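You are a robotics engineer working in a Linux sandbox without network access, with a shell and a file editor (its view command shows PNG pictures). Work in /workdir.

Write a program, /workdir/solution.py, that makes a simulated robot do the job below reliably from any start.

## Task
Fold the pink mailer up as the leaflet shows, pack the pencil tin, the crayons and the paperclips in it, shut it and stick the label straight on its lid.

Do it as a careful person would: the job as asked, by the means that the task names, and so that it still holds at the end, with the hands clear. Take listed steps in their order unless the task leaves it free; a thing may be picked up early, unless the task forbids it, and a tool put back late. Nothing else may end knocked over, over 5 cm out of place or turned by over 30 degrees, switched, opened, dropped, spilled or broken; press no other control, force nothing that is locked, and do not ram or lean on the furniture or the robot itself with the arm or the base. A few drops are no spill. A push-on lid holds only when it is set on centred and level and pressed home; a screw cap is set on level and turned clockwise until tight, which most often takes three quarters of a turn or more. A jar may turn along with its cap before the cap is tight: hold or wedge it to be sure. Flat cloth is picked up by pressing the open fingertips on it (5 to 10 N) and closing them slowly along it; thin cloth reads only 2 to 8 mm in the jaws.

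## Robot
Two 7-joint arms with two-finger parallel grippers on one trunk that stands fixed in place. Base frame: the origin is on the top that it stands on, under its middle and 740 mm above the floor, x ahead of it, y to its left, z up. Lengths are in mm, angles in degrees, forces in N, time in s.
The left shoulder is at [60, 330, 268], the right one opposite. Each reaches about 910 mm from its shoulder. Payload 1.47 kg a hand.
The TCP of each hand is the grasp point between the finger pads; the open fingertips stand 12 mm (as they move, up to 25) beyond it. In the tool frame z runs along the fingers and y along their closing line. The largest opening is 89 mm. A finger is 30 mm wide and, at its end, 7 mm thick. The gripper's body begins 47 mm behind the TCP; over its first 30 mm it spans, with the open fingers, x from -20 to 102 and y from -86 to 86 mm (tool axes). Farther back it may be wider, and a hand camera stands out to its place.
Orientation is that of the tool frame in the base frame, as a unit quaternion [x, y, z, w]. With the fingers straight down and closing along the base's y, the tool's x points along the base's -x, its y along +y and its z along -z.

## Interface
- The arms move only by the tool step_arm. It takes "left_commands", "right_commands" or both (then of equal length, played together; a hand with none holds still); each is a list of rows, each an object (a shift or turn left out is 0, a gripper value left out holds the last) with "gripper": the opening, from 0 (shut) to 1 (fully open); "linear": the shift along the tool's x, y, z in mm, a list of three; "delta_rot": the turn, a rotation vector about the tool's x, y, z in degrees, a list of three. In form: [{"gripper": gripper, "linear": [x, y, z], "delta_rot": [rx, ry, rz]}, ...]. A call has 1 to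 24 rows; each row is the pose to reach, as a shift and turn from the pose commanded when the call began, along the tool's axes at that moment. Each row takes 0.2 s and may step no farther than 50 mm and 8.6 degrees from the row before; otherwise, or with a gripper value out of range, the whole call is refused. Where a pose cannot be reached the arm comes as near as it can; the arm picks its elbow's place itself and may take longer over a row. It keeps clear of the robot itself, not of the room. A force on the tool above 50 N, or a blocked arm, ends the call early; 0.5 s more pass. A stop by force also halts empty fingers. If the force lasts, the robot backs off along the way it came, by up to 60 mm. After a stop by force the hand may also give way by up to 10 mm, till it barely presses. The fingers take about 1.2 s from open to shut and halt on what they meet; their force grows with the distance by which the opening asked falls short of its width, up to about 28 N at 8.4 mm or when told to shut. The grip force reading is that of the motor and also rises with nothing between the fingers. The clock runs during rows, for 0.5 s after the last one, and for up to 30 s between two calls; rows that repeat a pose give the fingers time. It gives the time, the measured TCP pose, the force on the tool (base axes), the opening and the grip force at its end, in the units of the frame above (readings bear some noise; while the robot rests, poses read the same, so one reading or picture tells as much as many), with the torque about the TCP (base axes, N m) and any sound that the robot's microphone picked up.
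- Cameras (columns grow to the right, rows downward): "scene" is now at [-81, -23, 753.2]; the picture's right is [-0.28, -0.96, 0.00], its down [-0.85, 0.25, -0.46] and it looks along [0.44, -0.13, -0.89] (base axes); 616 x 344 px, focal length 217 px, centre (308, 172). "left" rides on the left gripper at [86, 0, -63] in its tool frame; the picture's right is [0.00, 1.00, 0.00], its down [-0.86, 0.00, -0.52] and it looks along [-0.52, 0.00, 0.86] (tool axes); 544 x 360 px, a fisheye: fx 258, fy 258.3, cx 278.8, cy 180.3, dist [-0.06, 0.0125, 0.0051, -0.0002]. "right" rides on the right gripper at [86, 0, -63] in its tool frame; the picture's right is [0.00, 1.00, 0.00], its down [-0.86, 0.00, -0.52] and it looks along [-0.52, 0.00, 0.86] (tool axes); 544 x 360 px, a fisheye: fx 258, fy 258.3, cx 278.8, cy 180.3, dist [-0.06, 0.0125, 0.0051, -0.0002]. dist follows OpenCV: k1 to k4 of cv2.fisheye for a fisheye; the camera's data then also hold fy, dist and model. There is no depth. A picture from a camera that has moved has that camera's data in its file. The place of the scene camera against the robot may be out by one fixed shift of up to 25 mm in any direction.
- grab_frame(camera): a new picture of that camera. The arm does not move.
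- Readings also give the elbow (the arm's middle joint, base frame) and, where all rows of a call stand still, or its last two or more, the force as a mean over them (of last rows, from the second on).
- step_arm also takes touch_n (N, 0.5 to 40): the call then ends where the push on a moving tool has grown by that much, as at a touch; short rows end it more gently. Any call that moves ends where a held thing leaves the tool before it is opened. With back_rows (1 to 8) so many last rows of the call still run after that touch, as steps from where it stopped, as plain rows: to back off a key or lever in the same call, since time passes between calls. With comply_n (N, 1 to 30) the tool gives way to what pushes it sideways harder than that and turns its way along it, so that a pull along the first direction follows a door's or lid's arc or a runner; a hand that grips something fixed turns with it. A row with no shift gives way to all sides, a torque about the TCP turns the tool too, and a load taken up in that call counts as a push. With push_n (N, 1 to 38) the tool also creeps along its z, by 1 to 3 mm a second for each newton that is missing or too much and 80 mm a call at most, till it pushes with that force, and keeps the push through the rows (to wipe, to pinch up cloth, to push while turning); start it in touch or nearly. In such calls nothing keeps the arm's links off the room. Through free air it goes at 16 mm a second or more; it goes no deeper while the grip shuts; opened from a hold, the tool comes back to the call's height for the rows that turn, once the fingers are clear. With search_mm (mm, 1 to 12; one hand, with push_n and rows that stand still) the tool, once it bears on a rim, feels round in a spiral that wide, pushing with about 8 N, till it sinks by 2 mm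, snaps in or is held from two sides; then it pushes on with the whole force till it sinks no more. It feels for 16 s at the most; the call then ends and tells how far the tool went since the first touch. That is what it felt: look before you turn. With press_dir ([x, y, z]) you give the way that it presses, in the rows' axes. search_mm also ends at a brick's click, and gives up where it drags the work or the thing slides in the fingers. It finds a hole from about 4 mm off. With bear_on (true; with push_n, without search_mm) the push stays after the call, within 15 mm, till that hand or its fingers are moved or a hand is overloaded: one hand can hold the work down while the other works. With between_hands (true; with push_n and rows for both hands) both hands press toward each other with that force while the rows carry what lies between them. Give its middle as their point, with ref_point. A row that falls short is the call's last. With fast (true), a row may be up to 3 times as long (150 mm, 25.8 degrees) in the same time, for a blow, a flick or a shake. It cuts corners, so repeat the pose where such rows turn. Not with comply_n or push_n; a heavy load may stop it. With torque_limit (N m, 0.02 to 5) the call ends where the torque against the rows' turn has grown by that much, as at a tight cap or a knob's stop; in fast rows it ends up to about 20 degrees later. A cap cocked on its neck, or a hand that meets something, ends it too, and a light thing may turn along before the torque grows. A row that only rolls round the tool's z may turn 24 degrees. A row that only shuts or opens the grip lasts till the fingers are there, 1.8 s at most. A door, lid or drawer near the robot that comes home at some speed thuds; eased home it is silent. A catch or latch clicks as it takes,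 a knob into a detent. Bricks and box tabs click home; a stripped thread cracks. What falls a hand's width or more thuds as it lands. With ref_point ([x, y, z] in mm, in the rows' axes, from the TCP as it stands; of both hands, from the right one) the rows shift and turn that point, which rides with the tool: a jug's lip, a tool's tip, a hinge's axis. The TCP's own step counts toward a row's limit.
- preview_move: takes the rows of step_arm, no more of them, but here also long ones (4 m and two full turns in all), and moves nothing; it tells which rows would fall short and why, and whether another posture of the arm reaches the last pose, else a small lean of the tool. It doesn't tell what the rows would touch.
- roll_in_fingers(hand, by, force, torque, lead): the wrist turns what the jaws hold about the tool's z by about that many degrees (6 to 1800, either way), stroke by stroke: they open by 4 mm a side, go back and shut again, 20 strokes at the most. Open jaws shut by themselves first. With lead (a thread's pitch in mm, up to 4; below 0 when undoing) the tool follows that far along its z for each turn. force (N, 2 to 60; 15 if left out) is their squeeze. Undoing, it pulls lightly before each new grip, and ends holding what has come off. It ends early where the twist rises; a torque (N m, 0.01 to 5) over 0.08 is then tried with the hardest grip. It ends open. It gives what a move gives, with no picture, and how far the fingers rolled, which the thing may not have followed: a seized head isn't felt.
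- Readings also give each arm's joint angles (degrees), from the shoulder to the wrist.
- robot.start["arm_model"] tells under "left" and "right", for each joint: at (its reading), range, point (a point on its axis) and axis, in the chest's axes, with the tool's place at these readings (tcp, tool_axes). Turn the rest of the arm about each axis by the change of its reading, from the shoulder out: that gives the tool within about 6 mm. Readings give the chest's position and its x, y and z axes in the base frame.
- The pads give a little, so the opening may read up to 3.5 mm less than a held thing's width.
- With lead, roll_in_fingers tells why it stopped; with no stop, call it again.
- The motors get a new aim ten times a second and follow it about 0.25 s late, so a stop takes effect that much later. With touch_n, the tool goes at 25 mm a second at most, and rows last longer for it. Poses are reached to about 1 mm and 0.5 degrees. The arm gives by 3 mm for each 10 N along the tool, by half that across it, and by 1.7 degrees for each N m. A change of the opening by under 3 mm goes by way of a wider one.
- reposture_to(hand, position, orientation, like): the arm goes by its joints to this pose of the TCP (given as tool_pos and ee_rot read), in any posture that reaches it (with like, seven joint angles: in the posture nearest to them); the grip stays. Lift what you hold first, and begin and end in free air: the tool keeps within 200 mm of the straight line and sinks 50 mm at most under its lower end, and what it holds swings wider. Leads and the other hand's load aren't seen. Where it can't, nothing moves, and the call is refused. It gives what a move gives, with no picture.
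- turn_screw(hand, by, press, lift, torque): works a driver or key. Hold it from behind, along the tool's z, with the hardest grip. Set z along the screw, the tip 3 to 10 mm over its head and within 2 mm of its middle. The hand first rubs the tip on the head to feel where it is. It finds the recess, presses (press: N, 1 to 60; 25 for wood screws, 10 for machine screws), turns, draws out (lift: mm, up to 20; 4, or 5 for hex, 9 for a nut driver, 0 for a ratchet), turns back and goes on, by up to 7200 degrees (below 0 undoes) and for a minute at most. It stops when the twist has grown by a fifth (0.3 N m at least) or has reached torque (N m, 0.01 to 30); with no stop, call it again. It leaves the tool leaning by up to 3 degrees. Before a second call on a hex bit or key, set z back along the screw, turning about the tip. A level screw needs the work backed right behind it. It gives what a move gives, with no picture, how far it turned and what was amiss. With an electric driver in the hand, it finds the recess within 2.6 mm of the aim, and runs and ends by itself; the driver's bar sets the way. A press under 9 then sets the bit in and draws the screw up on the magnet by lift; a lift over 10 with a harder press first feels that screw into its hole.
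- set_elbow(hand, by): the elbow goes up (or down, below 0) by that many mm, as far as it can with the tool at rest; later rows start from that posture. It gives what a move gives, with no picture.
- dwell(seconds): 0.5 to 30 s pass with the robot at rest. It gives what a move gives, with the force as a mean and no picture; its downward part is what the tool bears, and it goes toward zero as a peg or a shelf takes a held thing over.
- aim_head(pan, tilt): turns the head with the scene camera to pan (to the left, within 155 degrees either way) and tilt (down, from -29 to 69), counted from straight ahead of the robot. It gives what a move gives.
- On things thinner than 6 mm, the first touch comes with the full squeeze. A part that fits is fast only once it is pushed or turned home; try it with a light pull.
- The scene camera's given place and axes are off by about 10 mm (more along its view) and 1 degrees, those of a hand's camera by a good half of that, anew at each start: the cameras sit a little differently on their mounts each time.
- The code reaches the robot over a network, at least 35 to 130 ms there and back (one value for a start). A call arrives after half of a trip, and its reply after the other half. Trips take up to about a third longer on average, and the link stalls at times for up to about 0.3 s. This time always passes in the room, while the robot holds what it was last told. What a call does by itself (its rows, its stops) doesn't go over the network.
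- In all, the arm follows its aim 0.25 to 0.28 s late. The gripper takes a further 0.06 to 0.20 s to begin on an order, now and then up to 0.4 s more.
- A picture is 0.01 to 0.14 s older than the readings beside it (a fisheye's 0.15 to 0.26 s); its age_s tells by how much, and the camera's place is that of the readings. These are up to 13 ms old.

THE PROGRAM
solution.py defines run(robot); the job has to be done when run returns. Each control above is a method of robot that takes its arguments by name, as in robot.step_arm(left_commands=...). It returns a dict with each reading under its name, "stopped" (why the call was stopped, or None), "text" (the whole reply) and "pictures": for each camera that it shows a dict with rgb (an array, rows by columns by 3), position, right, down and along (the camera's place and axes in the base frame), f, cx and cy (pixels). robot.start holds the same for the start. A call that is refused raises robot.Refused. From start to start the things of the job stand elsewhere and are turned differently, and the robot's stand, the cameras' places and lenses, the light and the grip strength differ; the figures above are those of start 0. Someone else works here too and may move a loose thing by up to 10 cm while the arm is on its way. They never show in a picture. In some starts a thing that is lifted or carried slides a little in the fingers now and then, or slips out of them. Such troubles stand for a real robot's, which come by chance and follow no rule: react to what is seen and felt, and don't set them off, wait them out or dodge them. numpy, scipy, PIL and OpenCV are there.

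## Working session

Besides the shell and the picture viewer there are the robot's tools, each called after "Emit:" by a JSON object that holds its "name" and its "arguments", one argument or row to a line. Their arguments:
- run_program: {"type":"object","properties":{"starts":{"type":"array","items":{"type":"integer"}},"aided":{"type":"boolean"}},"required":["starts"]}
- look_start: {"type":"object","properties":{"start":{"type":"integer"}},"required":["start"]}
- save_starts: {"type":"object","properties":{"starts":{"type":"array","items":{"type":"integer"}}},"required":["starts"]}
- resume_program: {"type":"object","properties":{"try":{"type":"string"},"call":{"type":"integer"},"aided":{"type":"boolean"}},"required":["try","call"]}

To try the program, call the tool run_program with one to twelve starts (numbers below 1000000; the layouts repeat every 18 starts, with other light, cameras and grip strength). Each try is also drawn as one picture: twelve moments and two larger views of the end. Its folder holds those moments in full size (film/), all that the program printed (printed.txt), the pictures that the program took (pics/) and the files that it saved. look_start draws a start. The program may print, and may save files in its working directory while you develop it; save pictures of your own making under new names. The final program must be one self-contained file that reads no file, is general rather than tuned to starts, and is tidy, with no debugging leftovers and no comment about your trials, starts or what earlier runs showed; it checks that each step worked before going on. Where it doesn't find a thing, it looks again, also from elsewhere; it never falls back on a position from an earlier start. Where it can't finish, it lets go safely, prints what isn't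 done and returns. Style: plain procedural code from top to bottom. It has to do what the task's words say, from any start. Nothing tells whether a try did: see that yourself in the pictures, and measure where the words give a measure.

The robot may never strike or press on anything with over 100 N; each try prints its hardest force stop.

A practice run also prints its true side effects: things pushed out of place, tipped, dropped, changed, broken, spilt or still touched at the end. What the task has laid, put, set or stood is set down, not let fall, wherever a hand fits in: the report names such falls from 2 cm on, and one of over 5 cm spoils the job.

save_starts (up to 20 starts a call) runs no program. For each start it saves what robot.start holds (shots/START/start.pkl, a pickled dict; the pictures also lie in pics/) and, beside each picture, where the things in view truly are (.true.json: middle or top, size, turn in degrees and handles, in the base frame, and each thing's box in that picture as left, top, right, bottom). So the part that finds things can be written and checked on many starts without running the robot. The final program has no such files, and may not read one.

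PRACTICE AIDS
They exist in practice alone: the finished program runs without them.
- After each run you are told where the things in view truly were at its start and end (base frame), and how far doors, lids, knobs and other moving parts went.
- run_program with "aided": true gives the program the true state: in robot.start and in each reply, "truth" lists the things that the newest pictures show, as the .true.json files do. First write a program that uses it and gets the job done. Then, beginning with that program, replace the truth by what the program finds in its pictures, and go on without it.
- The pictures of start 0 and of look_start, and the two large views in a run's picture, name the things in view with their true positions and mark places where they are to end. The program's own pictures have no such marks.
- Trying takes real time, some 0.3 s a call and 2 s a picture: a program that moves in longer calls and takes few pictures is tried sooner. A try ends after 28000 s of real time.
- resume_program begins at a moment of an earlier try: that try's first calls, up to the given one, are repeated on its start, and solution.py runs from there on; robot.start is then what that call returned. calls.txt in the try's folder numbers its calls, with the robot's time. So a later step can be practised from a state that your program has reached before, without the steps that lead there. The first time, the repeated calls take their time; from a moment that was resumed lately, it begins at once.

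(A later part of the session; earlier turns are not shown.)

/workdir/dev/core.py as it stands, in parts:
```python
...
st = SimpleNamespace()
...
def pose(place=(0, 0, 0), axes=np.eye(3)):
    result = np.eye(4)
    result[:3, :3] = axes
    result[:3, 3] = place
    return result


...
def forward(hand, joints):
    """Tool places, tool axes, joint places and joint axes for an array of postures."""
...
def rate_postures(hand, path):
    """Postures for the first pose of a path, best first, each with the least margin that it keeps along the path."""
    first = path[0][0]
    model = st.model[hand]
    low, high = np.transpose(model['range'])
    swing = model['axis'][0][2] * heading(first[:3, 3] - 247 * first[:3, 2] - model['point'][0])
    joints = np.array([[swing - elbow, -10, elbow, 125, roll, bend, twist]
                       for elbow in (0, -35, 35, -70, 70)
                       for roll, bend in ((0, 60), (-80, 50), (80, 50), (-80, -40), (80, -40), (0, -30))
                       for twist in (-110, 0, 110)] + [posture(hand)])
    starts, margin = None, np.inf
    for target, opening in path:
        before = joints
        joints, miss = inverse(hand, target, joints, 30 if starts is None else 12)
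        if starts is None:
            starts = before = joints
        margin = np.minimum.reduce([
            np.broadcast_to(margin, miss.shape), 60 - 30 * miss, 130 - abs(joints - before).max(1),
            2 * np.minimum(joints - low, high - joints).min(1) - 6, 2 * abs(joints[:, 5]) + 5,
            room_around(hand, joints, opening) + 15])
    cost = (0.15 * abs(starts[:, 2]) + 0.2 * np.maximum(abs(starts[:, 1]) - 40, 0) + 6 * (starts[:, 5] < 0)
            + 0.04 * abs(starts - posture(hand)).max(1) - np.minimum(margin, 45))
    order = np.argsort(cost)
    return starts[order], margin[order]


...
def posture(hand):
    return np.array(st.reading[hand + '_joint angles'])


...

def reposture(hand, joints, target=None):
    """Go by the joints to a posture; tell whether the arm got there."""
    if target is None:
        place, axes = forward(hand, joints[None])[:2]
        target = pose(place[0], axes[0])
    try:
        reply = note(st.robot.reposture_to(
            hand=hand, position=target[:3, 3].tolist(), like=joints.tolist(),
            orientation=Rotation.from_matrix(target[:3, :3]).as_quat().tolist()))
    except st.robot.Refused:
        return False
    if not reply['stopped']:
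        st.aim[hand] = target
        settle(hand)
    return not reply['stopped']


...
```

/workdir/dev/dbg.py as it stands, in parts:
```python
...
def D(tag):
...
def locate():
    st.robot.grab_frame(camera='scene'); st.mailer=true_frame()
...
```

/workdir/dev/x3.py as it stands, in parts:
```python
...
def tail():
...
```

Emit:
{"name": "resume_program", "arguments": {
  "try": "038_start18",
  "call": 128,
  "aided": true
}}

```text
start 18: the program ran to its end; ended at 467 s after 120 calls; force stops 0; side effects: order clips is still touched; picture: runs/055_start18/film.png
truly, at the start (base frame, mm): pink mailer middle [274.0, -97.0, 2.0], turned 91.0 degrees; pencil tin middle [30.0, -553.0, 8.0], turned -59.0 degrees; pink mailer inside top [270.0, -97.0, 3.0], turned 91.0 degrees; crayons middle [338.0, -481.0, 9.0], turned -88.0 degrees; paperclips middle [188.0, -430.0, 8.0], turned 61.0 degrees; label middle [266.0, 286.0, 75.0], turned 62.0 degrees; pink mailer front wall middle [376.0, -94.0, 2.0], turned to 0.0 degrees (shut 90.0, open 0.0); pink mailer right front ear middle [371.0, 39.0, 2.0], turned to -0.0 degrees (shut 90.0, open 0.0); pink mailer left front ear middle [378.0, -228.0, 2.0], turned to -0.0 degrees (shut 90.0, open 0.0); pink mailer right outer wall middle [271.0, 49.0, 2.0], turned to -0.0 degrees (shut 90.0, open 0.0); pink mailer right wall top middle [270.0, 90.0, 2.0], turned to 0.0 degrees (shut 90.0, open 0.0); pink mailer left outer wall middle [278.0, -243.0, 2.0], turned to -0.0 degrees (shut 90.0, open 0.0); pink mailer right inner wall middle [269.0, 130.0, 2.0], turned to 0.0 degrees (shut 90.0, open 0.0); pink mailer left wall top middle [279.0, -284.0, 2.0], turned to 0.0 degrees (shut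 90.0, open 0.0); pink mailer back wall middle [173.0, -100.0, 2.0], turned to -0.0 degrees (shut 90.0, open 0.0); pink mailer right back ear middle [171.0, 34.0, 2.0], turned to 0.0 degrees (shut 90.0, open 0.0)
truly, at the end (base frame, mm): pink mailer middle [364.0, -129.0, 2.0], turned 89.0 degrees; pencil tin middle [30.0, -553.0, 8.0], turned -59.0 degrees; pink mailer inside top [360.0, -129.0, 3.0], turned 89.0 degrees; paperclips middle [195.0, -462.0, 369.0], turned 60.0 degrees; label middle [266.0, 286.0, 75.0], turned 62.0 degrees; pink mailer left lid wing middle [289.0, -253.0, 139.0], turned to 0.1 degrees (shut 90.0, open 0.0); label feeder middle [237.0, 301.0, 38.0], turned 62.0 degrees; pink mailer tuck flap middle [285.0, -128.0, 235.0], turned to 0.6 degrees (shut 90.0, open 0.0); pink mailer right lid wing middle [293.0, -2.0, 139.0], turned to 1.0 degrees (shut 90.0, open 0.0); pink mailer left wall top middle [362.0, -234.0, 77.0], turned to 88.8 degrees (shut 90.0, open 0.0); pink mailer lid middle [291.0, -128.0, 139.0], turned to 0.7 degrees (shut 90.0, open 0.0); pink mailer left back ear middle [325.0, -233.0, 40.0], turned to 89.5 degrees (shut 90.0, open 0.0)
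truly, parts that move: pink mailer front wall turns from 90 (shut) to 0 (open) degrees: 0 at the start, 0 to 90.2 on the way, 89.9 at the end; pink mailer right front ear turns from 90 (shut) to 0 (open) degrees: -0 at the start, -0 to 89.7 on the way, 89.6 at the end; pink mailer left front ear turns from 90 (shut) to 0 (open) degrees: -0 at the start, -0 to 89.9 on the way, 89.6 at the end; pink mailer right outer wall turns from 90 (shut) to 0 (open) degrees: -0 at the start, -0.1 to 90.1 on the way, 89.6 at the end; pink mailer right wall top turns from 90 (shut) to 0 (open) degrees: 0 at the start, 0 to 97.3 on the way, 85.8 at the end; pink mailer left outer wall turns from 90 (shut) to 0 (open) degrees: -0 at the start, -0 to 90.3 on the way, 89.6 at the end; pink mailer right inner wall turns from 90 (shut) to 0 (open) degrees: 0 at the start, 0 to 110 on the way, 93.7 at the end; pink mailer left wall top turns from 90 (shut) to 0 (open) degrees: 0 at the start, 0 to 98.5 on the way, 88.8 at the end
```

```bash
cd /workdir && ./o +1 18 140 | grep -v "bite\|sweep\| roll"
```

```text
19:03
runs/055_start18
#5 269s hold3 d(-0,0,-0.3) F74 B73 -fe77 -be89 +fe85 +be90 L[2,4,24]w0 R[-0,0,-0]w0
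#15 284s prised d(-0,-0,-0.3) -t29 -i21 L[1,3,31]w0 R[-3,0,1]w89
#17 287s under d(-0,-0,-0.3) -t11 -i7 L[1,2,31]w0 R[0,-0,0]w60
#24 299s left d(-0,0,-0.3) -fe85 -t25 -i9 L[2,2,31]w0 R[-0,-0,0]w60
#28 308s pinch d(-0,-0,-0.3) F90 -o41 L[1,1,31]w0 R[0,-1,0]w2
#40 326s prised d(-3,-0,-0.2) +t17 +i30 L[5,-0,2]w89 R[-5,-0,1]w2
#42 329s under d(-0,0,-0.1) +t4 +i12 L[-0,-0,0]w60 R[0,-0,-0]w2
#49 341s left d(-1,0,0.1) +o83 +t10 +i22 L[0,0,-0]w60 R[0,-0,-0]w3
#53 350s propped d(-1,-0,-0.2) B92 L2 +fe86 L[-0,-0,-0]w0 R[0,-0,0]w3
#65 379s squeezed d(-1,-0,-0.3) +i110 L[1,0,6]w9 R[-0,-0,0]w3
#66 382s palm d(-0,0,-0.1) +t77 +i103 L[-0,0,-0]w12 R[-0,-0,0]w3
  #67 EXTRA {'heard': 'click, click'}
#67 385s press z31.3 d(-1,-0,-0.3) +t85 +i95 L[3,3,13]w13 R[-1,-0,-0]w3
#68 386s up d(-0,-0,-0.3) +t86 L[0,-0,0]w19 R[0,-0,-0]w3
#71 390s left d(0,0,-0.1)  L[0,-0,0]w9 R[-0,0,0]w40
#80 408s squeezed d(-1,-0,0.2) -t71 -i104 L[-3,-0,-0]w10 R[1,1,11]w15
#81 411s palm d(-0,-0,-0.3) -t80 -i100 L[0,0,0]w10 R[-0,-0,0]w12
  #82 EXTRA {'heard': 'click, click'}
#82 413s press z31.2 d(0,-0,0.0) -t89 -i90 L[0,-0,0]w10 R[-2,5,14]w13
#83 415s up d(-0,0,-0.1)  L[-0,0,0]w10 R[0,0,0]w19
#88 420s end d(0,0,-0.1)  L[0,-0,0]w10 R[0,0,0]w30
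#94 428s box d(0,0,0.0)  L[-0,-0,0]w0 R[-0,-0,-0]w30
plan 40 ('right', 0, 10, 0, [np.float64(44.24073370074885)])
#99 437s gripped d(0,0,0.0)  L[0,-0,0]w0 R[0,-0,0]w48
#100 439s lifted d(-0,-0,-0.1)  L[0,0,0]w0 R[0,0,-0]w48
#103 447s down 1.9 d(0,-0,-0.0)  L[0,-0,0]w0 R[-0,-0,-0]w48
#107 451s [28.  8. 12.] -1.0 0 d(0,-0,-0.0)  L[0,0,0]w0 R[-0,0,0]w59
plan 34 ('right', 180, 19, 0, [np.float64(44.87054797640134)])
#111 461s gripped d(0,-0,-0.0)  L[0,-0,-0]w0 R[0,0,0]w48
#112 463s lifted d(0,-0,-0.0)  L[0,-0,0]w0 R[-0,0,0]w48
  #113 REFUSED reposture_to it found no way there; nothing moved [ 368. -160.  158.] [109. -43. -75. 135. -35.  73.  59.]
  #114 REFUSED reposture_to it found no way there; nothing moved [ 568. -369.  359.] [ 51. -38. -56. 139.  54.  18.   6.]
  #115 REFUSED reposture_to it found no way there; nothing moved [ 568. -369.  459.] [ 38. -34. -43. 129.  46.  29.  23.]
  #116 REFUSED reposture_to it found no way there; nothing moved [ 486. -258.  476.] [ -5. -20.   0. 105.  28.  80.  -8.]
  #118 REFUSED reposture_to it found no way there; nothing moved [ 368. -160.  218.] [106. -44. -66. 129. -30.  82.  58.]
  #120 REFUSED reposture_to it found no way there; nothing moved [ 368. -160.  358.] [106. -38. -56. 109. -21. 101.  56.]
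Traceback (most recent call last):
  File "solution.py", line 777, in run
    try: main()
         ~~~~^^
  File "solution.py", line 832, in main
    grip(far,30); let_up(far); park(far); tail()
                                          ~~~~^^
  File "solution.py", line 838, in tail
    pack(th('paperclips'),[flat_pose(-31,0,-90,3)@holding(12)])
    ~~~~^^^^^^^^^^^^^^^^^^^^^^^^^^^^^^^^^^^^^^^^^^^^^^^^^^^^^^^
  File "solution.py", line 731, in pack
    travel(hand, [above((slot, 0), 125), (slot, 0)], load=75)
    ~~~~~~^^^^^^^^^^^^^^^^^^^^^^^^^^^^^^^^^^^^^^^^^^^^^^^^^^^
  File "solution.py", line 344, in travel
    raise Failed(f'the {hand} arm found no way to its work')
<run_path>.Failed: the right arm found no way to its work

end 466.8 real 291 cpu 4
```

```bash
cd /workdir && python - <<'E'
s=open('dev/core.py').read()
s=s.replace('''    """Go by the joints to a posture; tell whether the arm got there."""
    if target is None:
        place, axes = forward(hand, joints[None])[:2]
        target = pose(place[0], axes[0])
''','''    """Go by the joints to a posture, by halves where the tool would swing wide; tell whether the arm got there."""
    track = np.linspace(posture(hand), joints, 13)
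    places, axes = forward(hand, track)[:2]
    swing = np.linalg.norm(places - np.linspace(places[0], places[-1], 13), axis=1).max()
    sink = places[[0, -1], 2].min() - places[:, 2].min()
    if halvings and (swing > 160 or sink > 35):
        return reposture(hand, track[6], None, halvings - 1) and reposture(hand, joints, target, halvings - 1)
    if target is None:
        target = pose(places[-1], axes[-1])
''').replace("def reposture(hand, joints, target=None):","def reposture(hand, joints, target=None, halvings=2):")
s=s.replace("6 * (starts[:, 5] < 0)","12 * (starts[:, 5] < 0)")
open('dev/core.py','w').write(s)
E
cp dev/x3.py dev/x5.py; cat >> dev/x5.py <<'E'
def main():
    st.opening['left']=0; locate(); D('in')
    if min(TR['left wall top']['now'],TR['right wall top']['now'])<80: return
    tail()
E
./b core job dbg x5; sed -n 222p runs/055_start18/calls.txt
```

```text
19:07:00
222 428.3 s grab_frame
```

Emit:
{"name": "resume_program", "arguments": {
  "try": "055_start18",
  "call": 221,
  "aided": true
}}

```text
start 18: the program ran to its end; ended at 428 s after 1 calls; force stops 0; side effects: none; picture: runs/056_start18/film.png
truly, at the start (base frame, mm): pink mailer middle [274.0, -97.0, 2.0], turned 91.0 degrees; pencil tin middle [30.0, -553.0, 8.0], turned -59.0 degrees; pink mailer inside top [270.0, -97.0, 3.0], turned 91.0 degrees; crayons middle [338.0, -481.0, 9.0], turned -88.0 degrees; paperclips middle [188.0, -430.0, 8.0], turned 61.0 degrees; label middle [266.0, 286.0, 75.0], turned 62.0 degrees; pink mailer front wall middle [376.0, -94.0, 2.0], turned to 0.0 degrees (shut 90.0, open 0.0); pink mailer right front ear middle [371.0, 39.0, 2.0], turned to -0.0 degrees (shut 90.0, open 0.0); pink mailer left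 front ear middle [378.0, -228.0, 2.0], turned to -0.0 degrees (shut 90.0, open 0.0); pink mailer right outer wall middle [271.0, 49.0, 2.0], turned to -0.0 degrees (shut 90.0, open 0.0); pink mailer right wall top middle [270.0, 90.0, 2.0], turned to 0.0 degrees (shut 90.0, open 0.0); pink mailer left outer wall middle [278.0, -243.0, 2.0], turned to -0.0 degrees (shut 90.0, open 0.0); pink mailer right inner wall middle [269.0, 130.0, 2.0], turned to 0.0 degrees (shut 90.0, open 0.0); pink mailer left wall top middle [279.0, -284.0, 2.0], turned to 0.0 degrees (shut 90.0, open 0.0); pink mailer back wall middle [173.0, -100.0, 2.0], turned to -0.0 degrees (shut 90.0, open 0.0); pink mailer right back ear middle [171.0, 34.0, 2.0], turned to 0.0 degrees (shut 90.0, open 0.0)
truly, at the end (base frame, mm): pink mailer middle [364.0, -129.0, 2.0], turned 89.0 degrees; pencil tin middle [30.0, -553.0, 8.0], turned -59.0 degrees; pink mailer inside top [360.0, -129.0, 3.0], turned 89.0 degrees; crayons middle [338.0, -482.0, 9.0], turned -88.0 degrees; paperclips middle [188.0, -430.0, 8.0], turned 61.0 degrees; label middle [266.0, 286.0, 75.0], turned 62.0 degrees; pink mailer left lid wing middle [289.0, -254.0, 139.0], turned to 0.1 degrees (shut 90.0, open 0.0); pink mailer left wall top middle [362.0, -235.0, 77.0], turned to 88.8 degrees (shut 90.0, open 0.0); pink mailer left inner wall middle [362.0, -231.0, 40.0], turned to 90.6 degrees (shut 90.0, open 0.0); pink mailer left outer wall middle [362.0, -238.0, 39.0], turned to 89.6 degrees (shut 90.0, open 0.0); pink mailer lid middle [290.0, -128.0, 139.0], turned to 0.7 degrees (shut 90.0, open 0.0); pink mailer left front ear middle [397.0, -235.0, 38.0], turned to 89.6 degrees (shut 90.0, open 0.0); pink mailer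 left back ear middle [324.0, -234.0, 40.0], turned to 89.5 degrees (shut 90.0, open 0.0); pink mailer tuck flap middle [285.0, -128.0, 235.0], turned to 0.6 degrees (shut 90.0, open 0.0); pink mailer front wall middle [428.0, -130.0, 39.0], turned to 89.9 degrees (shut 90.0, open 0.0); pink mailer back wall middle [297.0, -128.0, 39.0], turned to 85.8 degrees (shut 90.0, open 0.0)
truly, parts that move: pink mailer front wall turns from 90 (shut) to 0 (open) degrees: 0 at the start, 0 to 90.2 on the way, 89.9 at the end; pink mailer right front ear turns from 90 (shut) to 0 (open) degrees: -0 at the start, -0 to 89.7 on the way, 89.6 at the end; pink mailer left front ear turns from 90 (shut) to 0 (open) degrees: -0 at the start, -0 to 89.9 on the way, 89.6 at the end; pink mailer right outer wall turns from 90 (shut) to 0 (open) degrees: -0 at the start, -0.1 to 90.1 on the way, 89.6 at the end; pink mailer right wall top turns from 90 (shut) to 0 (open) degrees: 0 at the start, 0 to 97.3 on the way, 85.8 at the end; pink mailer left outer wall turns from 90 (shut) to 0 (open) degrees: -0 at the start, -0 to 90.3 on the way, 89.6 at the end; pink mailer right inner wall turns from 90 (shut) to 0 (open) degrees: 0 at the start, 0 to 110 on the way, 93.7 at the end; pink mailer left wall top turns from 90 (shut) to 0 (open) degrees: 0 at the start, 0 to 98.5 on the way, 88.8 at the end
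```

```bash
cd /workdir && ./o +1 18 140
```

```text
19:11
runs/056_start18
#1 428s in d(0,0,0.0) F90 B86 -fe90 -be90 -o90 -t89 -i91 L[0,0,0]w0 R[0,-0,0]w30
Traceback (most recent call last):
  File "solution.py", line 782, in run
    try: main()
         ~~~~^^
  File "solution.py", line 852, in main
    if min(TR['left wall top']['now'],TR['right wall top']['now'])<80: return
                                      ~~^^^^^^^^^^^^^^^^^^
KeyError: 'right wall top'

end 428.2 real 1 cpu 1
```

```bash
cd /workdir; sed -i "/right wall top'\]/d" dev/x5.py && ./b core job dbg x5
```

```text
19:11:52
```

Emit:
{"name": "resume_program", "arguments": {
  "try": "055_start18",
  "call": 221,
  "aided": true
}}

```text
start 18: the program ran to its end; ended at 468 s after 31 calls; force stops 0; side effects: order clips is still touched; picture: runs/057_start18/film.png
truly, at the start (base frame, mm): pink mailer middle [274.0, -97.0, 2.0], turned 91.0 degrees; pencil tin middle [30.0, -553.0, 8.0], turned -59.0 degrees; pink mailer inside top [270.0, -97.0, 3.0], turned 91.0 degrees; crayons middle [338.0, -481.0, 9.0], turned -88.0 degrees; paperclips middle [188.0, -430.0, 8.0], turned 61.0 degrees; label middle [266.0, 286.0, 75.0], turned 62.0 degrees; pink mailer front wall middle [376.0, -94.0, 2.0], turned to 0.0 degrees (shut 90.0, open 0.0); pink mailer right front ear middle [371.0, 39.0, 2.0], turned to -0.0 degrees (shut 90.0, open 0.0); pink mailer left front ear middle [378.0, -228.0, 2.0], turned to -0.0 degrees (shut 90.0, open 0.0); pink mailer right outer wall middle [271.0, 49.0, 2.0], turned to -0.0 degrees (shut 90.0, open 0.0); pink mailer right wall top middle [270.0, 90.0, 2.0], turned to 0.0 degrees (shut 90.0, open 0.0); pink mailer left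 outer wall middle [278.0, -243.0, 2.0], turned to -0.0 degrees (shut 90.0, open 0.0); pink mailer right inner wall middle [269.0, 130.0, 2.0], turned to 0.0 degrees (shut 90.0, open 0.0); pink mailer left wall top middle [279.0, -284.0, 2.0], turned to 0.0 degrees (shut 90.0, open 0.0); pink mailer back wall middle [173.0, -100.0, 2.0], turned to -0.0 degrees (shut 90.0, open 0.0); pink mailer right back ear middle [171.0, 34.0, 2.0], turned to 0.0 degrees (shut 90.0, open 0.0)
truly, at the end (base frame, mm): pink mailer middle [365.0, -129.0, 2.0], turned 89.0 degrees; pencil tin middle [30.0, -553.0, 8.0], turned -59.0 degrees; pink mailer inside top [361.0, -129.0, 3.0], turned 89.0 degrees; crayons middle [358.0, -100.0, 12.0], turned -1.0 degrees; paperclips middle [419.0, -568.0, 404.0], turned 62.0 degrees; label middle [266.0, 286.0, 75.0], turned 62.0 degrees; label feeder middle [237.0, 301.0, 38.0], turned 62.0 degrees; pink mailer right lid wing middle [293.0, -2.0, 139.0], turned to 1.0 degrees (shut 90.0, open 0.0); pink mailer left lid wing middle [289.0, -253.0, 139.0], turned to 0.1 degrees (shut 90.0, open 0.0)
truly, parts that move: pink mailer front wall turns from 90 (shut) to 0 (open) degrees: 0 at the start, 0 to 89.9 on the way, 89.9 at the end; pink mailer right front ear turns from 90 (shut) to 0 (open) degrees: -0 at the start, -0 to -0 on the way, -0 at the end; pink mailer left front ear turns from 90 (shut) to 0 (open) degrees: -0 at the start, -0 to -0 on the way, -0 at the end; pink mailer right outer wall turns from 90 (shut) to 0 (open) degrees: -0 at the start, -0 to 89.6 on the way, 89.6 at the end; pink mailer right wall top turns from 90 (shut) to 0 (open) degrees: 0 at the start, 0 to 85.8 on the way, 85.8 at the end; pink mailer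 left outer wall turns from 90 (shut) to 0 (open) degrees: -0 at the start, -0 to 89.6 on the way, 89.6 at the end; pink mailer right inner wall turns from 90 (shut) to 0 (open) degrees: 0 at the start, 0 to 93.7 on the way, 93.7 at the end; pink mailer left wall top turns from 90 (shut) to 0 (open) degrees: 0 at the start, 0 to 88.8 on the way, 88.8 at the end
```

```bash
cd /workdir && ./o +1 18 140
```

```text
19:13
runs/057_start18
#1 428s in d(0,0,0.0) F90 B86 -be90 -o90 -t89 -i91 +t86 L[0,0,0]w0 R[0,-0,0]w30
#2 428s box d(0,0,0.0)  L[0,0,0]w0 R[0,-0,0]w30
plan 40 ('right', 0, 10, 0, [np.float64(44.25511118597758)])
#7 437s gripped d(0,0,0.0)  L[-0,0,0]w0 R[0,0,1]w48
#8 439s lifted d(0,0,0.0)  L[0,-0,-0]w0 R[0,0,-0]w48
#11 446s down 2.2 d(0,-0,0.1) +be90 +o90 +i94 L[0,-0,0]w0 R[-0,0,-0]w48
#15 450s [29.  7. 12.] -1.0 0 d(0,-0,0.1)  L[-0,-0,-0]w0 R[0,-0,0]w59
plan 34 ('right', 180, 19, 0, [np.float64(44.885495933256124)])
#21 461s gripped d(0,-1,-0.0)  L[-0,-0,-0]w0 R[0,0,0]w48
#22 463s lifted d(0,-1,-0.0)  L[0,0,0]w0 R[0,0,0]w48
  #24 REFUSED reposture_to it found no way there; nothing moved [ 567. -367.  279.] [ 66. -49. -71. 144.  56.   5.  -8.]
  #25 REFUSED reposture_to it found no way there; nothing moved [ 539. -226.  370.] [ 68. -43. -61. 135.  33.  32.  19.]
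  #26 REFUSED reposture_to it found no way there; nothing moved [ 539. -226.  470.] [ 63. -38. -52. 123.  31.  43.  30.]
  #27 REFUSED reposture_to it found no way there; nothing moved [ 551. -426.  538.] [ 24. -35. -34. 126.  59.  26. -16.]
  #29 REFUSED reposture_to it found no way there; nothing moved [ 605. -260.  526.] [ 80. -50. -58. 124.  48.  11.  -0.]
  #31 REFUSED reposture_to it found no way there; nothing moved [ 587. -257.  688.] [ 83. -46. -52. 107.  54.  16.  -3.]
Traceback (most recent call last):
  File "solution.py", line 782, in run
    try: main()
         ~~~~^^
  File "solution.py", line 852, in main
    tail()
    ~~~~^^
  File "solution.py", line 843, in tail
    pack(th('paperclips'),[flat_pose(-31,0,-90,3)@holding(12)])
    ~~~~^^^^^^^^^^^^^^^^^^^^^^^^^^^^^^^^^^^^^^^^^^^^^^^^^^^^^^^
  File "solution.py", line 736, in pack
    travel(hand, [above((slot, 0), 125), (slot, 0)], load=75)
    ~~~~~~^^^^^^^^^^^^^^^^^^^^^^^^^^^^^^^^^^^^^^^^^^^^^^^^^^^
  File "solution.py", line 349, in travel
    raise Failed(f'the {hand} arm found no way to its work')
<run_path>.Failed: the right arm found no way to its work

end 468.0 real 38 cpu 2
```

```bash
cd /workdir && cat dev/core.py
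```

```text
"""Fold the pink mailer, pack it, shut it and label it.

Lengths are in mm, angles in degrees, forces in N. Poses are 4 x 4 matrices.
The mailer's own frame has its origin on the table under the middle of its floor,
u along its length, v toward its lid and z up.
"""
from types import SimpleNamespace

import cv2
import numpy as np
from scipy.optimize import least_squares
from scipy.spatial.transform import Rotation

HANDS = ('left', 'right')
OTHER = {'left': 'right', 'right': 'left'}
OPEN = 89.0
U, V, UP = np.eye(3)

st = SimpleNamespace()


class Failed(Exception):
    """A step did not work, and the job cannot go on."""


# ---------------------------------------------------------------- geometry

def sin(degrees):
    return np.sin(np.radians(degrees))


def cos(degrees):
    return np.cos(np.radians(degrees))


def unit(vector):
    vector = np.asarray(vector, float)
    return vector / np.linalg.norm(vector)


def heading(vector):
    return np.degrees(np.arctan2(vector[1], vector[0]))


def wrap(angle, period=360):
    return (angle + period / 2) % period - period / 2


def pose(place=(0, 0, 0), axes=np.eye(3)):
    result = np.eye(4)
    result[:3, :3] = axes
    result[:3, 3] = place
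    return result


def spin(vector):
    """Axes turned by a rotation vector."""
    return Rotation.from_rotvec(vector, degrees=True).as_matrix()


def spin_of(axes):
    return Rotation.from_matrix(axes).as_rotvec(degrees=True)


def turn_about(point, vector):
    axes = spin(vector)
    return pose(np.asarray(point, float) - axes @ point, axes)


def flat_pose(x, y, yaw, z=0.0):
    return pose((x, y, z), spin(UP * yaw))


def carry(frame, points):
    return np.asarray(points, float) @ frame[:3, :3].T + frame[:3, 3]


def tool_axes(along, camera):
    """Axes of a hand whose fingers point along one way, with its camera toward another."""
    z = unit(along)
    x = unit(camera - z * np.dot(camera, z))
    return np.column_stack([x, np.cross(z, x), z])


def tip_reach(opening):
    """How far the fingertips stand beyond the TCP: the fingers swing on links 55 mm long."""
    return np.sqrt(55 ** 2 - (opening / 2 - 9) ** 2) - 30


def tips_at(point, axes, opening=0.0, finger=None):
    """The hand's pose and opening that put the middle of the fingertips at a point.

    With finger (a direction), the inner edge of the fingertip on that side goes there instead.
    """
    side = 0 if finger is None else np.sign(np.dot(finger, axes[:, 1]))
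    return pose(point - axes @ [0, side * opening / 2, tip_reach(opening)], axes), opening


# ---------------------------------------------------------------- the arms' postures

def forward(hand, joints):
    """Tool places, tool axes, joint places and joint axes for an array of postures."""
    model = st.model[hand]
    axes = np.tile(np.eye(3), (len(joints), 1, 1))
    shift = np.tile(st.chest, (len(joints), 1))
    points, directions = [], []
    for i, (point, axis) in enumerate(zip(np.array(model['point']), map(unit, model['axis']))):
        points.append(axes @ point + shift)
        directions.append(axes @ axis)
        cross = np.cross(np.eye(3), axis)
        angle = (joints[:, i] - model['at'][i])[:, None, None]
        axes = axes @ (np.eye(3) + sin(angle) * cross + (1 - cos(angle)) * (cross @ cross))
        shift = points[-1] - axes @ point
    return (axes @ model['tcp'] + shift, axes @ np.transpose(model['tool_axes']),
            np.stack(points, 1), np.stack(directions, 1))


def inverse(hand, target, seeds, rounds):
    """The postures near the seeds that reach a pose, and by how much each one misses it."""
    low, high = np.transpose(st.model[hand]['range'])
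    joints = np.array(seeds, float)
    for _ in range(rounds):
        place, axes, points, directions = forward(hand, joints)
        twist = np.radians(spin_of(target[:3, :3] @ axes.transpose(0, 2, 1)))
        error = np.hstack([(target[:3, 3] - place) / 300, twist])
        rates = np.concatenate([np.cross(directions, place[:, None] - points) / 300, directions], 2)
        gram = rates.transpose(0, 2, 1) @ rates + 1e-3 * np.eye(6)
        step = np.degrees(rates @ np.linalg.solve(gram, error[..., None]))[..., 0]
        step /= np.maximum(1, abs(step).max(1, keepdims=True) / 20)
        joints = np.clip(joints + step, low + 3, high - 3)
    return joints, 300 * np.linalg.norm(error, axis=1)


def arm_balls(hand, joints, opening):
    """Balls that fill an arm from its shoulder to its knuckles: middles for each posture, and radii."""
    place, axes, points, directions = forward(hand, joints)
    shoulder, upper, elbow, wrist, flange = (points[:, i] for i in (1, 2, 3, 4, 6))
    fore = directions[:, 4] * np.sign(np.sum(directions[:, 4] * (wrist - elbow), 1, keepdims=True))
    balls = [(shoulder + (upper - shoulder) * part, 65) for part in (0.35, 0.7)] + [(elbow, 70)]
    balls += [(wrist - fore * back, 50) for back in (240, 160, 80, 0)]
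    balls += [(flange - axes[:, :, 2] * back, 48) for back in (95, 35)]
    knuckle = 34 + 0.36 * opening
    for spot, radius in (((0, 0, -120), 54), ((0, 18, -75), 38), ((0, -18, -75), 38), ((90, 0, -80), 25),
                         ((0, knuckle, -55), 20), ((0, -knuckle, -55), 20)):
        balls.append((place + axes @ spot, radius))
    return np.stack([ball[0] for ball in balls], 1), np.array([ball[1] for ball in balls])


def block_distance(points, block):
    """Distance of points from a block, given as its pose, half sizes and the radius that rounds it."""
    frame, half, radius = block
    beyond = abs((points - frame[:3, 3]) @ frame[:3, :3]) - half
    return np.linalg.norm(np.maximum(beyond, 0), axis=-1) + np.minimum(beyond.max(-1), 0) - radius


def robot_blocks():
    """The fixed parts of the robot: the arms' columns, and the camera's mast with its foot and head."""
    blocks = [(pose(st.chest * [1, 1, 0.5] + st.model[hand]['point'][0]), (0, 0, 134), 70) for hand in HANDS]
    return blocks + [(pose((-25, 0, 400)), (0, 0, 400), 24), (pose((-10, 0, 40)), (0, 0, 55), 55),
                     (pose((-60, 0, 750)), (0, 0, 0), 90)]


def room_around(hand, joints, opening, load=0.0):
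    """For each posture, the least room between the arm and the robot, the table and what stands on it.

    The gripper may touch the mailer, unless it travels with a load: a ball of that radius at the TCP.
    """
    middles, radii = arm_balls(hand, joints, opening)
    if load:
        middles = np.concatenate([middles, forward(hand, joints)[0][:, None]], 1)
        radii = np.append(radii, load)
    other = OTHER[hand]
    other_middles, other_radii = arm_balls(other, posture(other)[None], width(other))
    gaps = np.linalg.norm(middles[:, :, None] - other_middles[0], axis=-1) - other_radii
    gaps = np.minimum(gaps.min(-1), middles[..., 2] + 20)
    for block in robot_blocks() + st.furniture:
        gaps[:, 2:] = np.minimum(gaps[:, 2:], block_distance(middles[:, 2:], block))
    count = len(radii) if load else 9
    for frame, half in st.bulk:
        gaps[:, :count] = np.minimum(gaps[:, :count], block_distance(middles[:, :count], (st.mailer @ frame, half, 0)))
    return (gaps - radii).min(1)


def rate_postures(hand, path):
    """Postures for the first pose of a path, best first, each with the least margin that it keeps along the path."""
    first = path[0][0]
    model = st.model[hand]
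    low, high = np.transpose(model['range'])
    swing = model['axis'][0][2] * heading(first[:3, 3] - 247 * first[:3, 2] - model['point'][0])
    joints = np.array([[swing - elbow, -10, elbow, 125, roll, bend, twist]
                       for elbow in (0, -35, 35, -70, 70)
                       for roll, bend in ((0, 60), (-80, 50), (80, 50), (-80, -40), (80, -40), (0, -30))
                       for twist in (-110, 0, 110)] + [posture(hand)])
    starts, margin = None, np.inf
    for target, opening in path:
        before = joints
        joints, miss = inverse(hand, target, joints, 30 if starts is None else 12)
        if starts is None:
            starts = before = joints
        margin = np.minimum.reduce([
            np.broadcast_to(margin, miss.shape), 60 - 30 * miss, 130 - abs(joints - before).max(1),
            2 * np.minimum(joints - low, high - joints).min(1) - 6, 2 * abs(joints[:, 5]) + 5,
            room_around(hand, joints, opening) + 15])
    cost = (0.15 * abs(starts[:, 2]) + 0.2 * np.maximum(abs(starts[:, 1]) - 40, 0) + 12 * (starts[:, 5] < 0)
            + 0.04 * abs(starts - posture(hand)).max(1) - np.minimum(margin, 45))
    order = np.argsort(cost)
    return starts[order], margin[order]


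# ---------------------------------------------------------------- moving

def note(reply):
    """Keep the readings of a reply. A stop sets both hands' aims back to where they are."""
    st.reading = reply
    st.clicks += reply.get('heard', '').count('click')
    if reply['stopped']:
        st.aim = {hand: tool_pose(hand) for hand in HANDS}
    return reply


def tool_pose(hand):
    return pose(st.reading[hand + '_tool_pos'], Rotation.from_quat(st.reading[hand + '_ee_rot']).as_matrix())


def posture(hand):
    return np.array(st.reading[hand + '_joint angles'])


def width(hand):
    return st.reading[hand + '_width']


def force(hand):
    return np.array(st.reading.get(hand + '_mean force', st.reading[hand + '_contact_force']))


def move(hand, path, step=40.0, rest=0, **options):
    """Take a hand along a path of (pose, opening) in steps of at most so many mm; tell whether it stopped early.

    The last pose is held for rest more rows, which gives a mean force.
    """
    rows, last = [], st.aim[hand]
    for target, opening in path:
        shift = target[:3, 3] - last[:3, 3]
        twist = spin_of(last[:3, :3].T @ target[:3, :3])
        count = int(max(np.linalg.norm(shift) / step, np.linalg.norm(twist) / 8)) + 1
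        rows += [(pose(last[:3, 3] + shift * part, last[:3, :3] @ spin(twist * part)), opening)
                 for part in np.arange(1, count + 1) / count]
        last = target
    rows += rows[-1:] * rest
    while rows:
        count = len(rows) if len(rows) <= 24 else min(24, len(rows) - rest - 1)
        origin = np.linalg.inv(st.aim[hand])
        commands = [{'linear': (origin @ target)[:3, 3].tolist(),
                     'delta_rot': spin_of((origin @ target)[:3, :3]).tolist(),
                     'gripper': float(np.clip(opening / OPEN, 0, 1))} for target, opening in rows[:count]]
        reply = note(st.robot.step_arm(**{hand + '_commands': commands}, **options))
        st.opening[hand] = rows[count - 1][1]
        if reply['stopped']:
            if 'held thing' not in reply['stopped']:
                return True
            gaps = [np.linalg.norm((target - st.aim[hand])[:3] * [50, 50, 50, 1]) for target, _ in rows[:count]]
            count = int(np.argmin(gaps))
        elif any(key.startswith(hand + ' hand out of reach') for key in reply):
            st.aim[hand] = tool_pose(hand)
            return True
        else:
            st.aim[hand] = rows[count - 1][0]
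        rows = rows[count:]
    return False


def settle(hand):
    """In free air, take the hand's measured pose for its aim if the two have come apart."""
    gap = np.linalg.inv(st.aim[hand]) @ tool_pose(hand)
    if np.linalg.norm(gap[:3, 3]) > 1 or np.linalg.norm(spin_of(gap[:3, :3])) > 0.5:
        st.aim[hand] = tool_pose(hand)


def shift(hand, by, opening=None, **options):
    opening = st.opening[hand] if opening is None else opening
    return move(hand, [(pose(by) @ st.aim[hand], opening)], **options)


def grip(hand, opening):
    shift(hand, (0, 0, 0), opening)
    return width(hand)


def reposture(hand, joints, target=None, halvings=2):
    """Go by the joints to a posture, by halves where the tool would swing wide; tell whether the arm got there."""
    track = np.linspace(posture(hand), joints, 13)
    places, axes = forward(hand, track)[:2]
    swing = np.linalg.norm(places - np.linspace(places[0], places[-1], 13), axis=1).max()
    sink = places[[0, -1], 2].min() - places[:, 2].min()
    if halvings and (swing > 160 or sink > 35):
        return reposture(hand, track[6], None, halvings - 1) and reposture(hand, joints, target, halvings - 1)
    if target is None:
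        target = pose(places[-1], axes[-1])
    try:
        reply = note(st.robot.reposture_to(
            hand=hand, position=target[:3, 3].tolist(), like=joints.tolist(),
            orientation=Rotation.from_matrix(target[:3, :3]).as_quat().tolist()))
    except st.robot.Refused:
        return False
    if not reply['stopped']:
        st.aim[hand] = target
        settle(hand)
    return not reply['stopped']


def routes(hand, goal, load):
    """Ways from the arm's posture to another, as the postures passed on the way, the best one first."""
    now = posture(hand)

    def raised(joints, by):
        place, axes = forward(hand, joints[None])[:2]
        return inverse(hand, pose(place[0] + by * UP, axes[0]), joints[None], 12)[0][0]

    def upright(joints):
        return np.array([joints[0] + joints[2], -20, 0, 105, joints[4] / 2, 80, joints[6]])

    ways = [[]] + [[raised((now + goal) / 2, by)] for by in (80, 180)]
    ways += [[raised(now, up), raised(goal, down)] for up, down in ((100, 100), (60, 200), (200, 60), (220, 220))]
    ways += [[upright((now + goal) / 2)], [raised(now, 150), upright((now + goal) / 2), raised(goal, 150)]]
    costs = []
    for way in ways:
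        stops = [now, *way, goal]
        track = np.vstack([np.linspace(a, b, 16) for a, b in zip(stops, stops[1:])])
        room = room_around(hand, track, width(hand), load)
        from_ends = [room[end] + 0.5 * abs(track - track[end]).max(1) for end in (0, -1)]
        lack = np.minimum(np.minimum(*from_ends), 35) - room
        costs.append(max(lack.max(), 5) + 2 * len(way))
    return [ways[i] for i in np.argsort(costs)]


def travel(hand, path, load=40.0):
    """Bring a hand through free air to the start of a path, in a posture that suits the whole path."""
    target, opening = path[0]
    postures, margins = rate_postures(hand, path)
    if margins[0] < -25:
        raise Failed(f'the {hand} hand cannot reach its work')
    if abs(opening - st.opening[hand]) > 1:
        grip(hand, opening)
    for attempt in range(6):
        way = routes(hand, postures[0], load)[attempt]
        if all(reposture(hand, joints) for joints in way) and reposture(hand, postures[0], target):
            return
    raise Failed(f'the {hand} arm found no way to its work')


def park(hand):
    """Bring a hand, shut, high in front of its own shoulder, where its camera sees that half of the table."""
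    shoulder = st.model[hand]['point'][0]
    travel(hand, [(pose((shoulder[0] + 340, shoulder[1] * 1.1, 340), tool_axes(-UP, U)), 0)])
```

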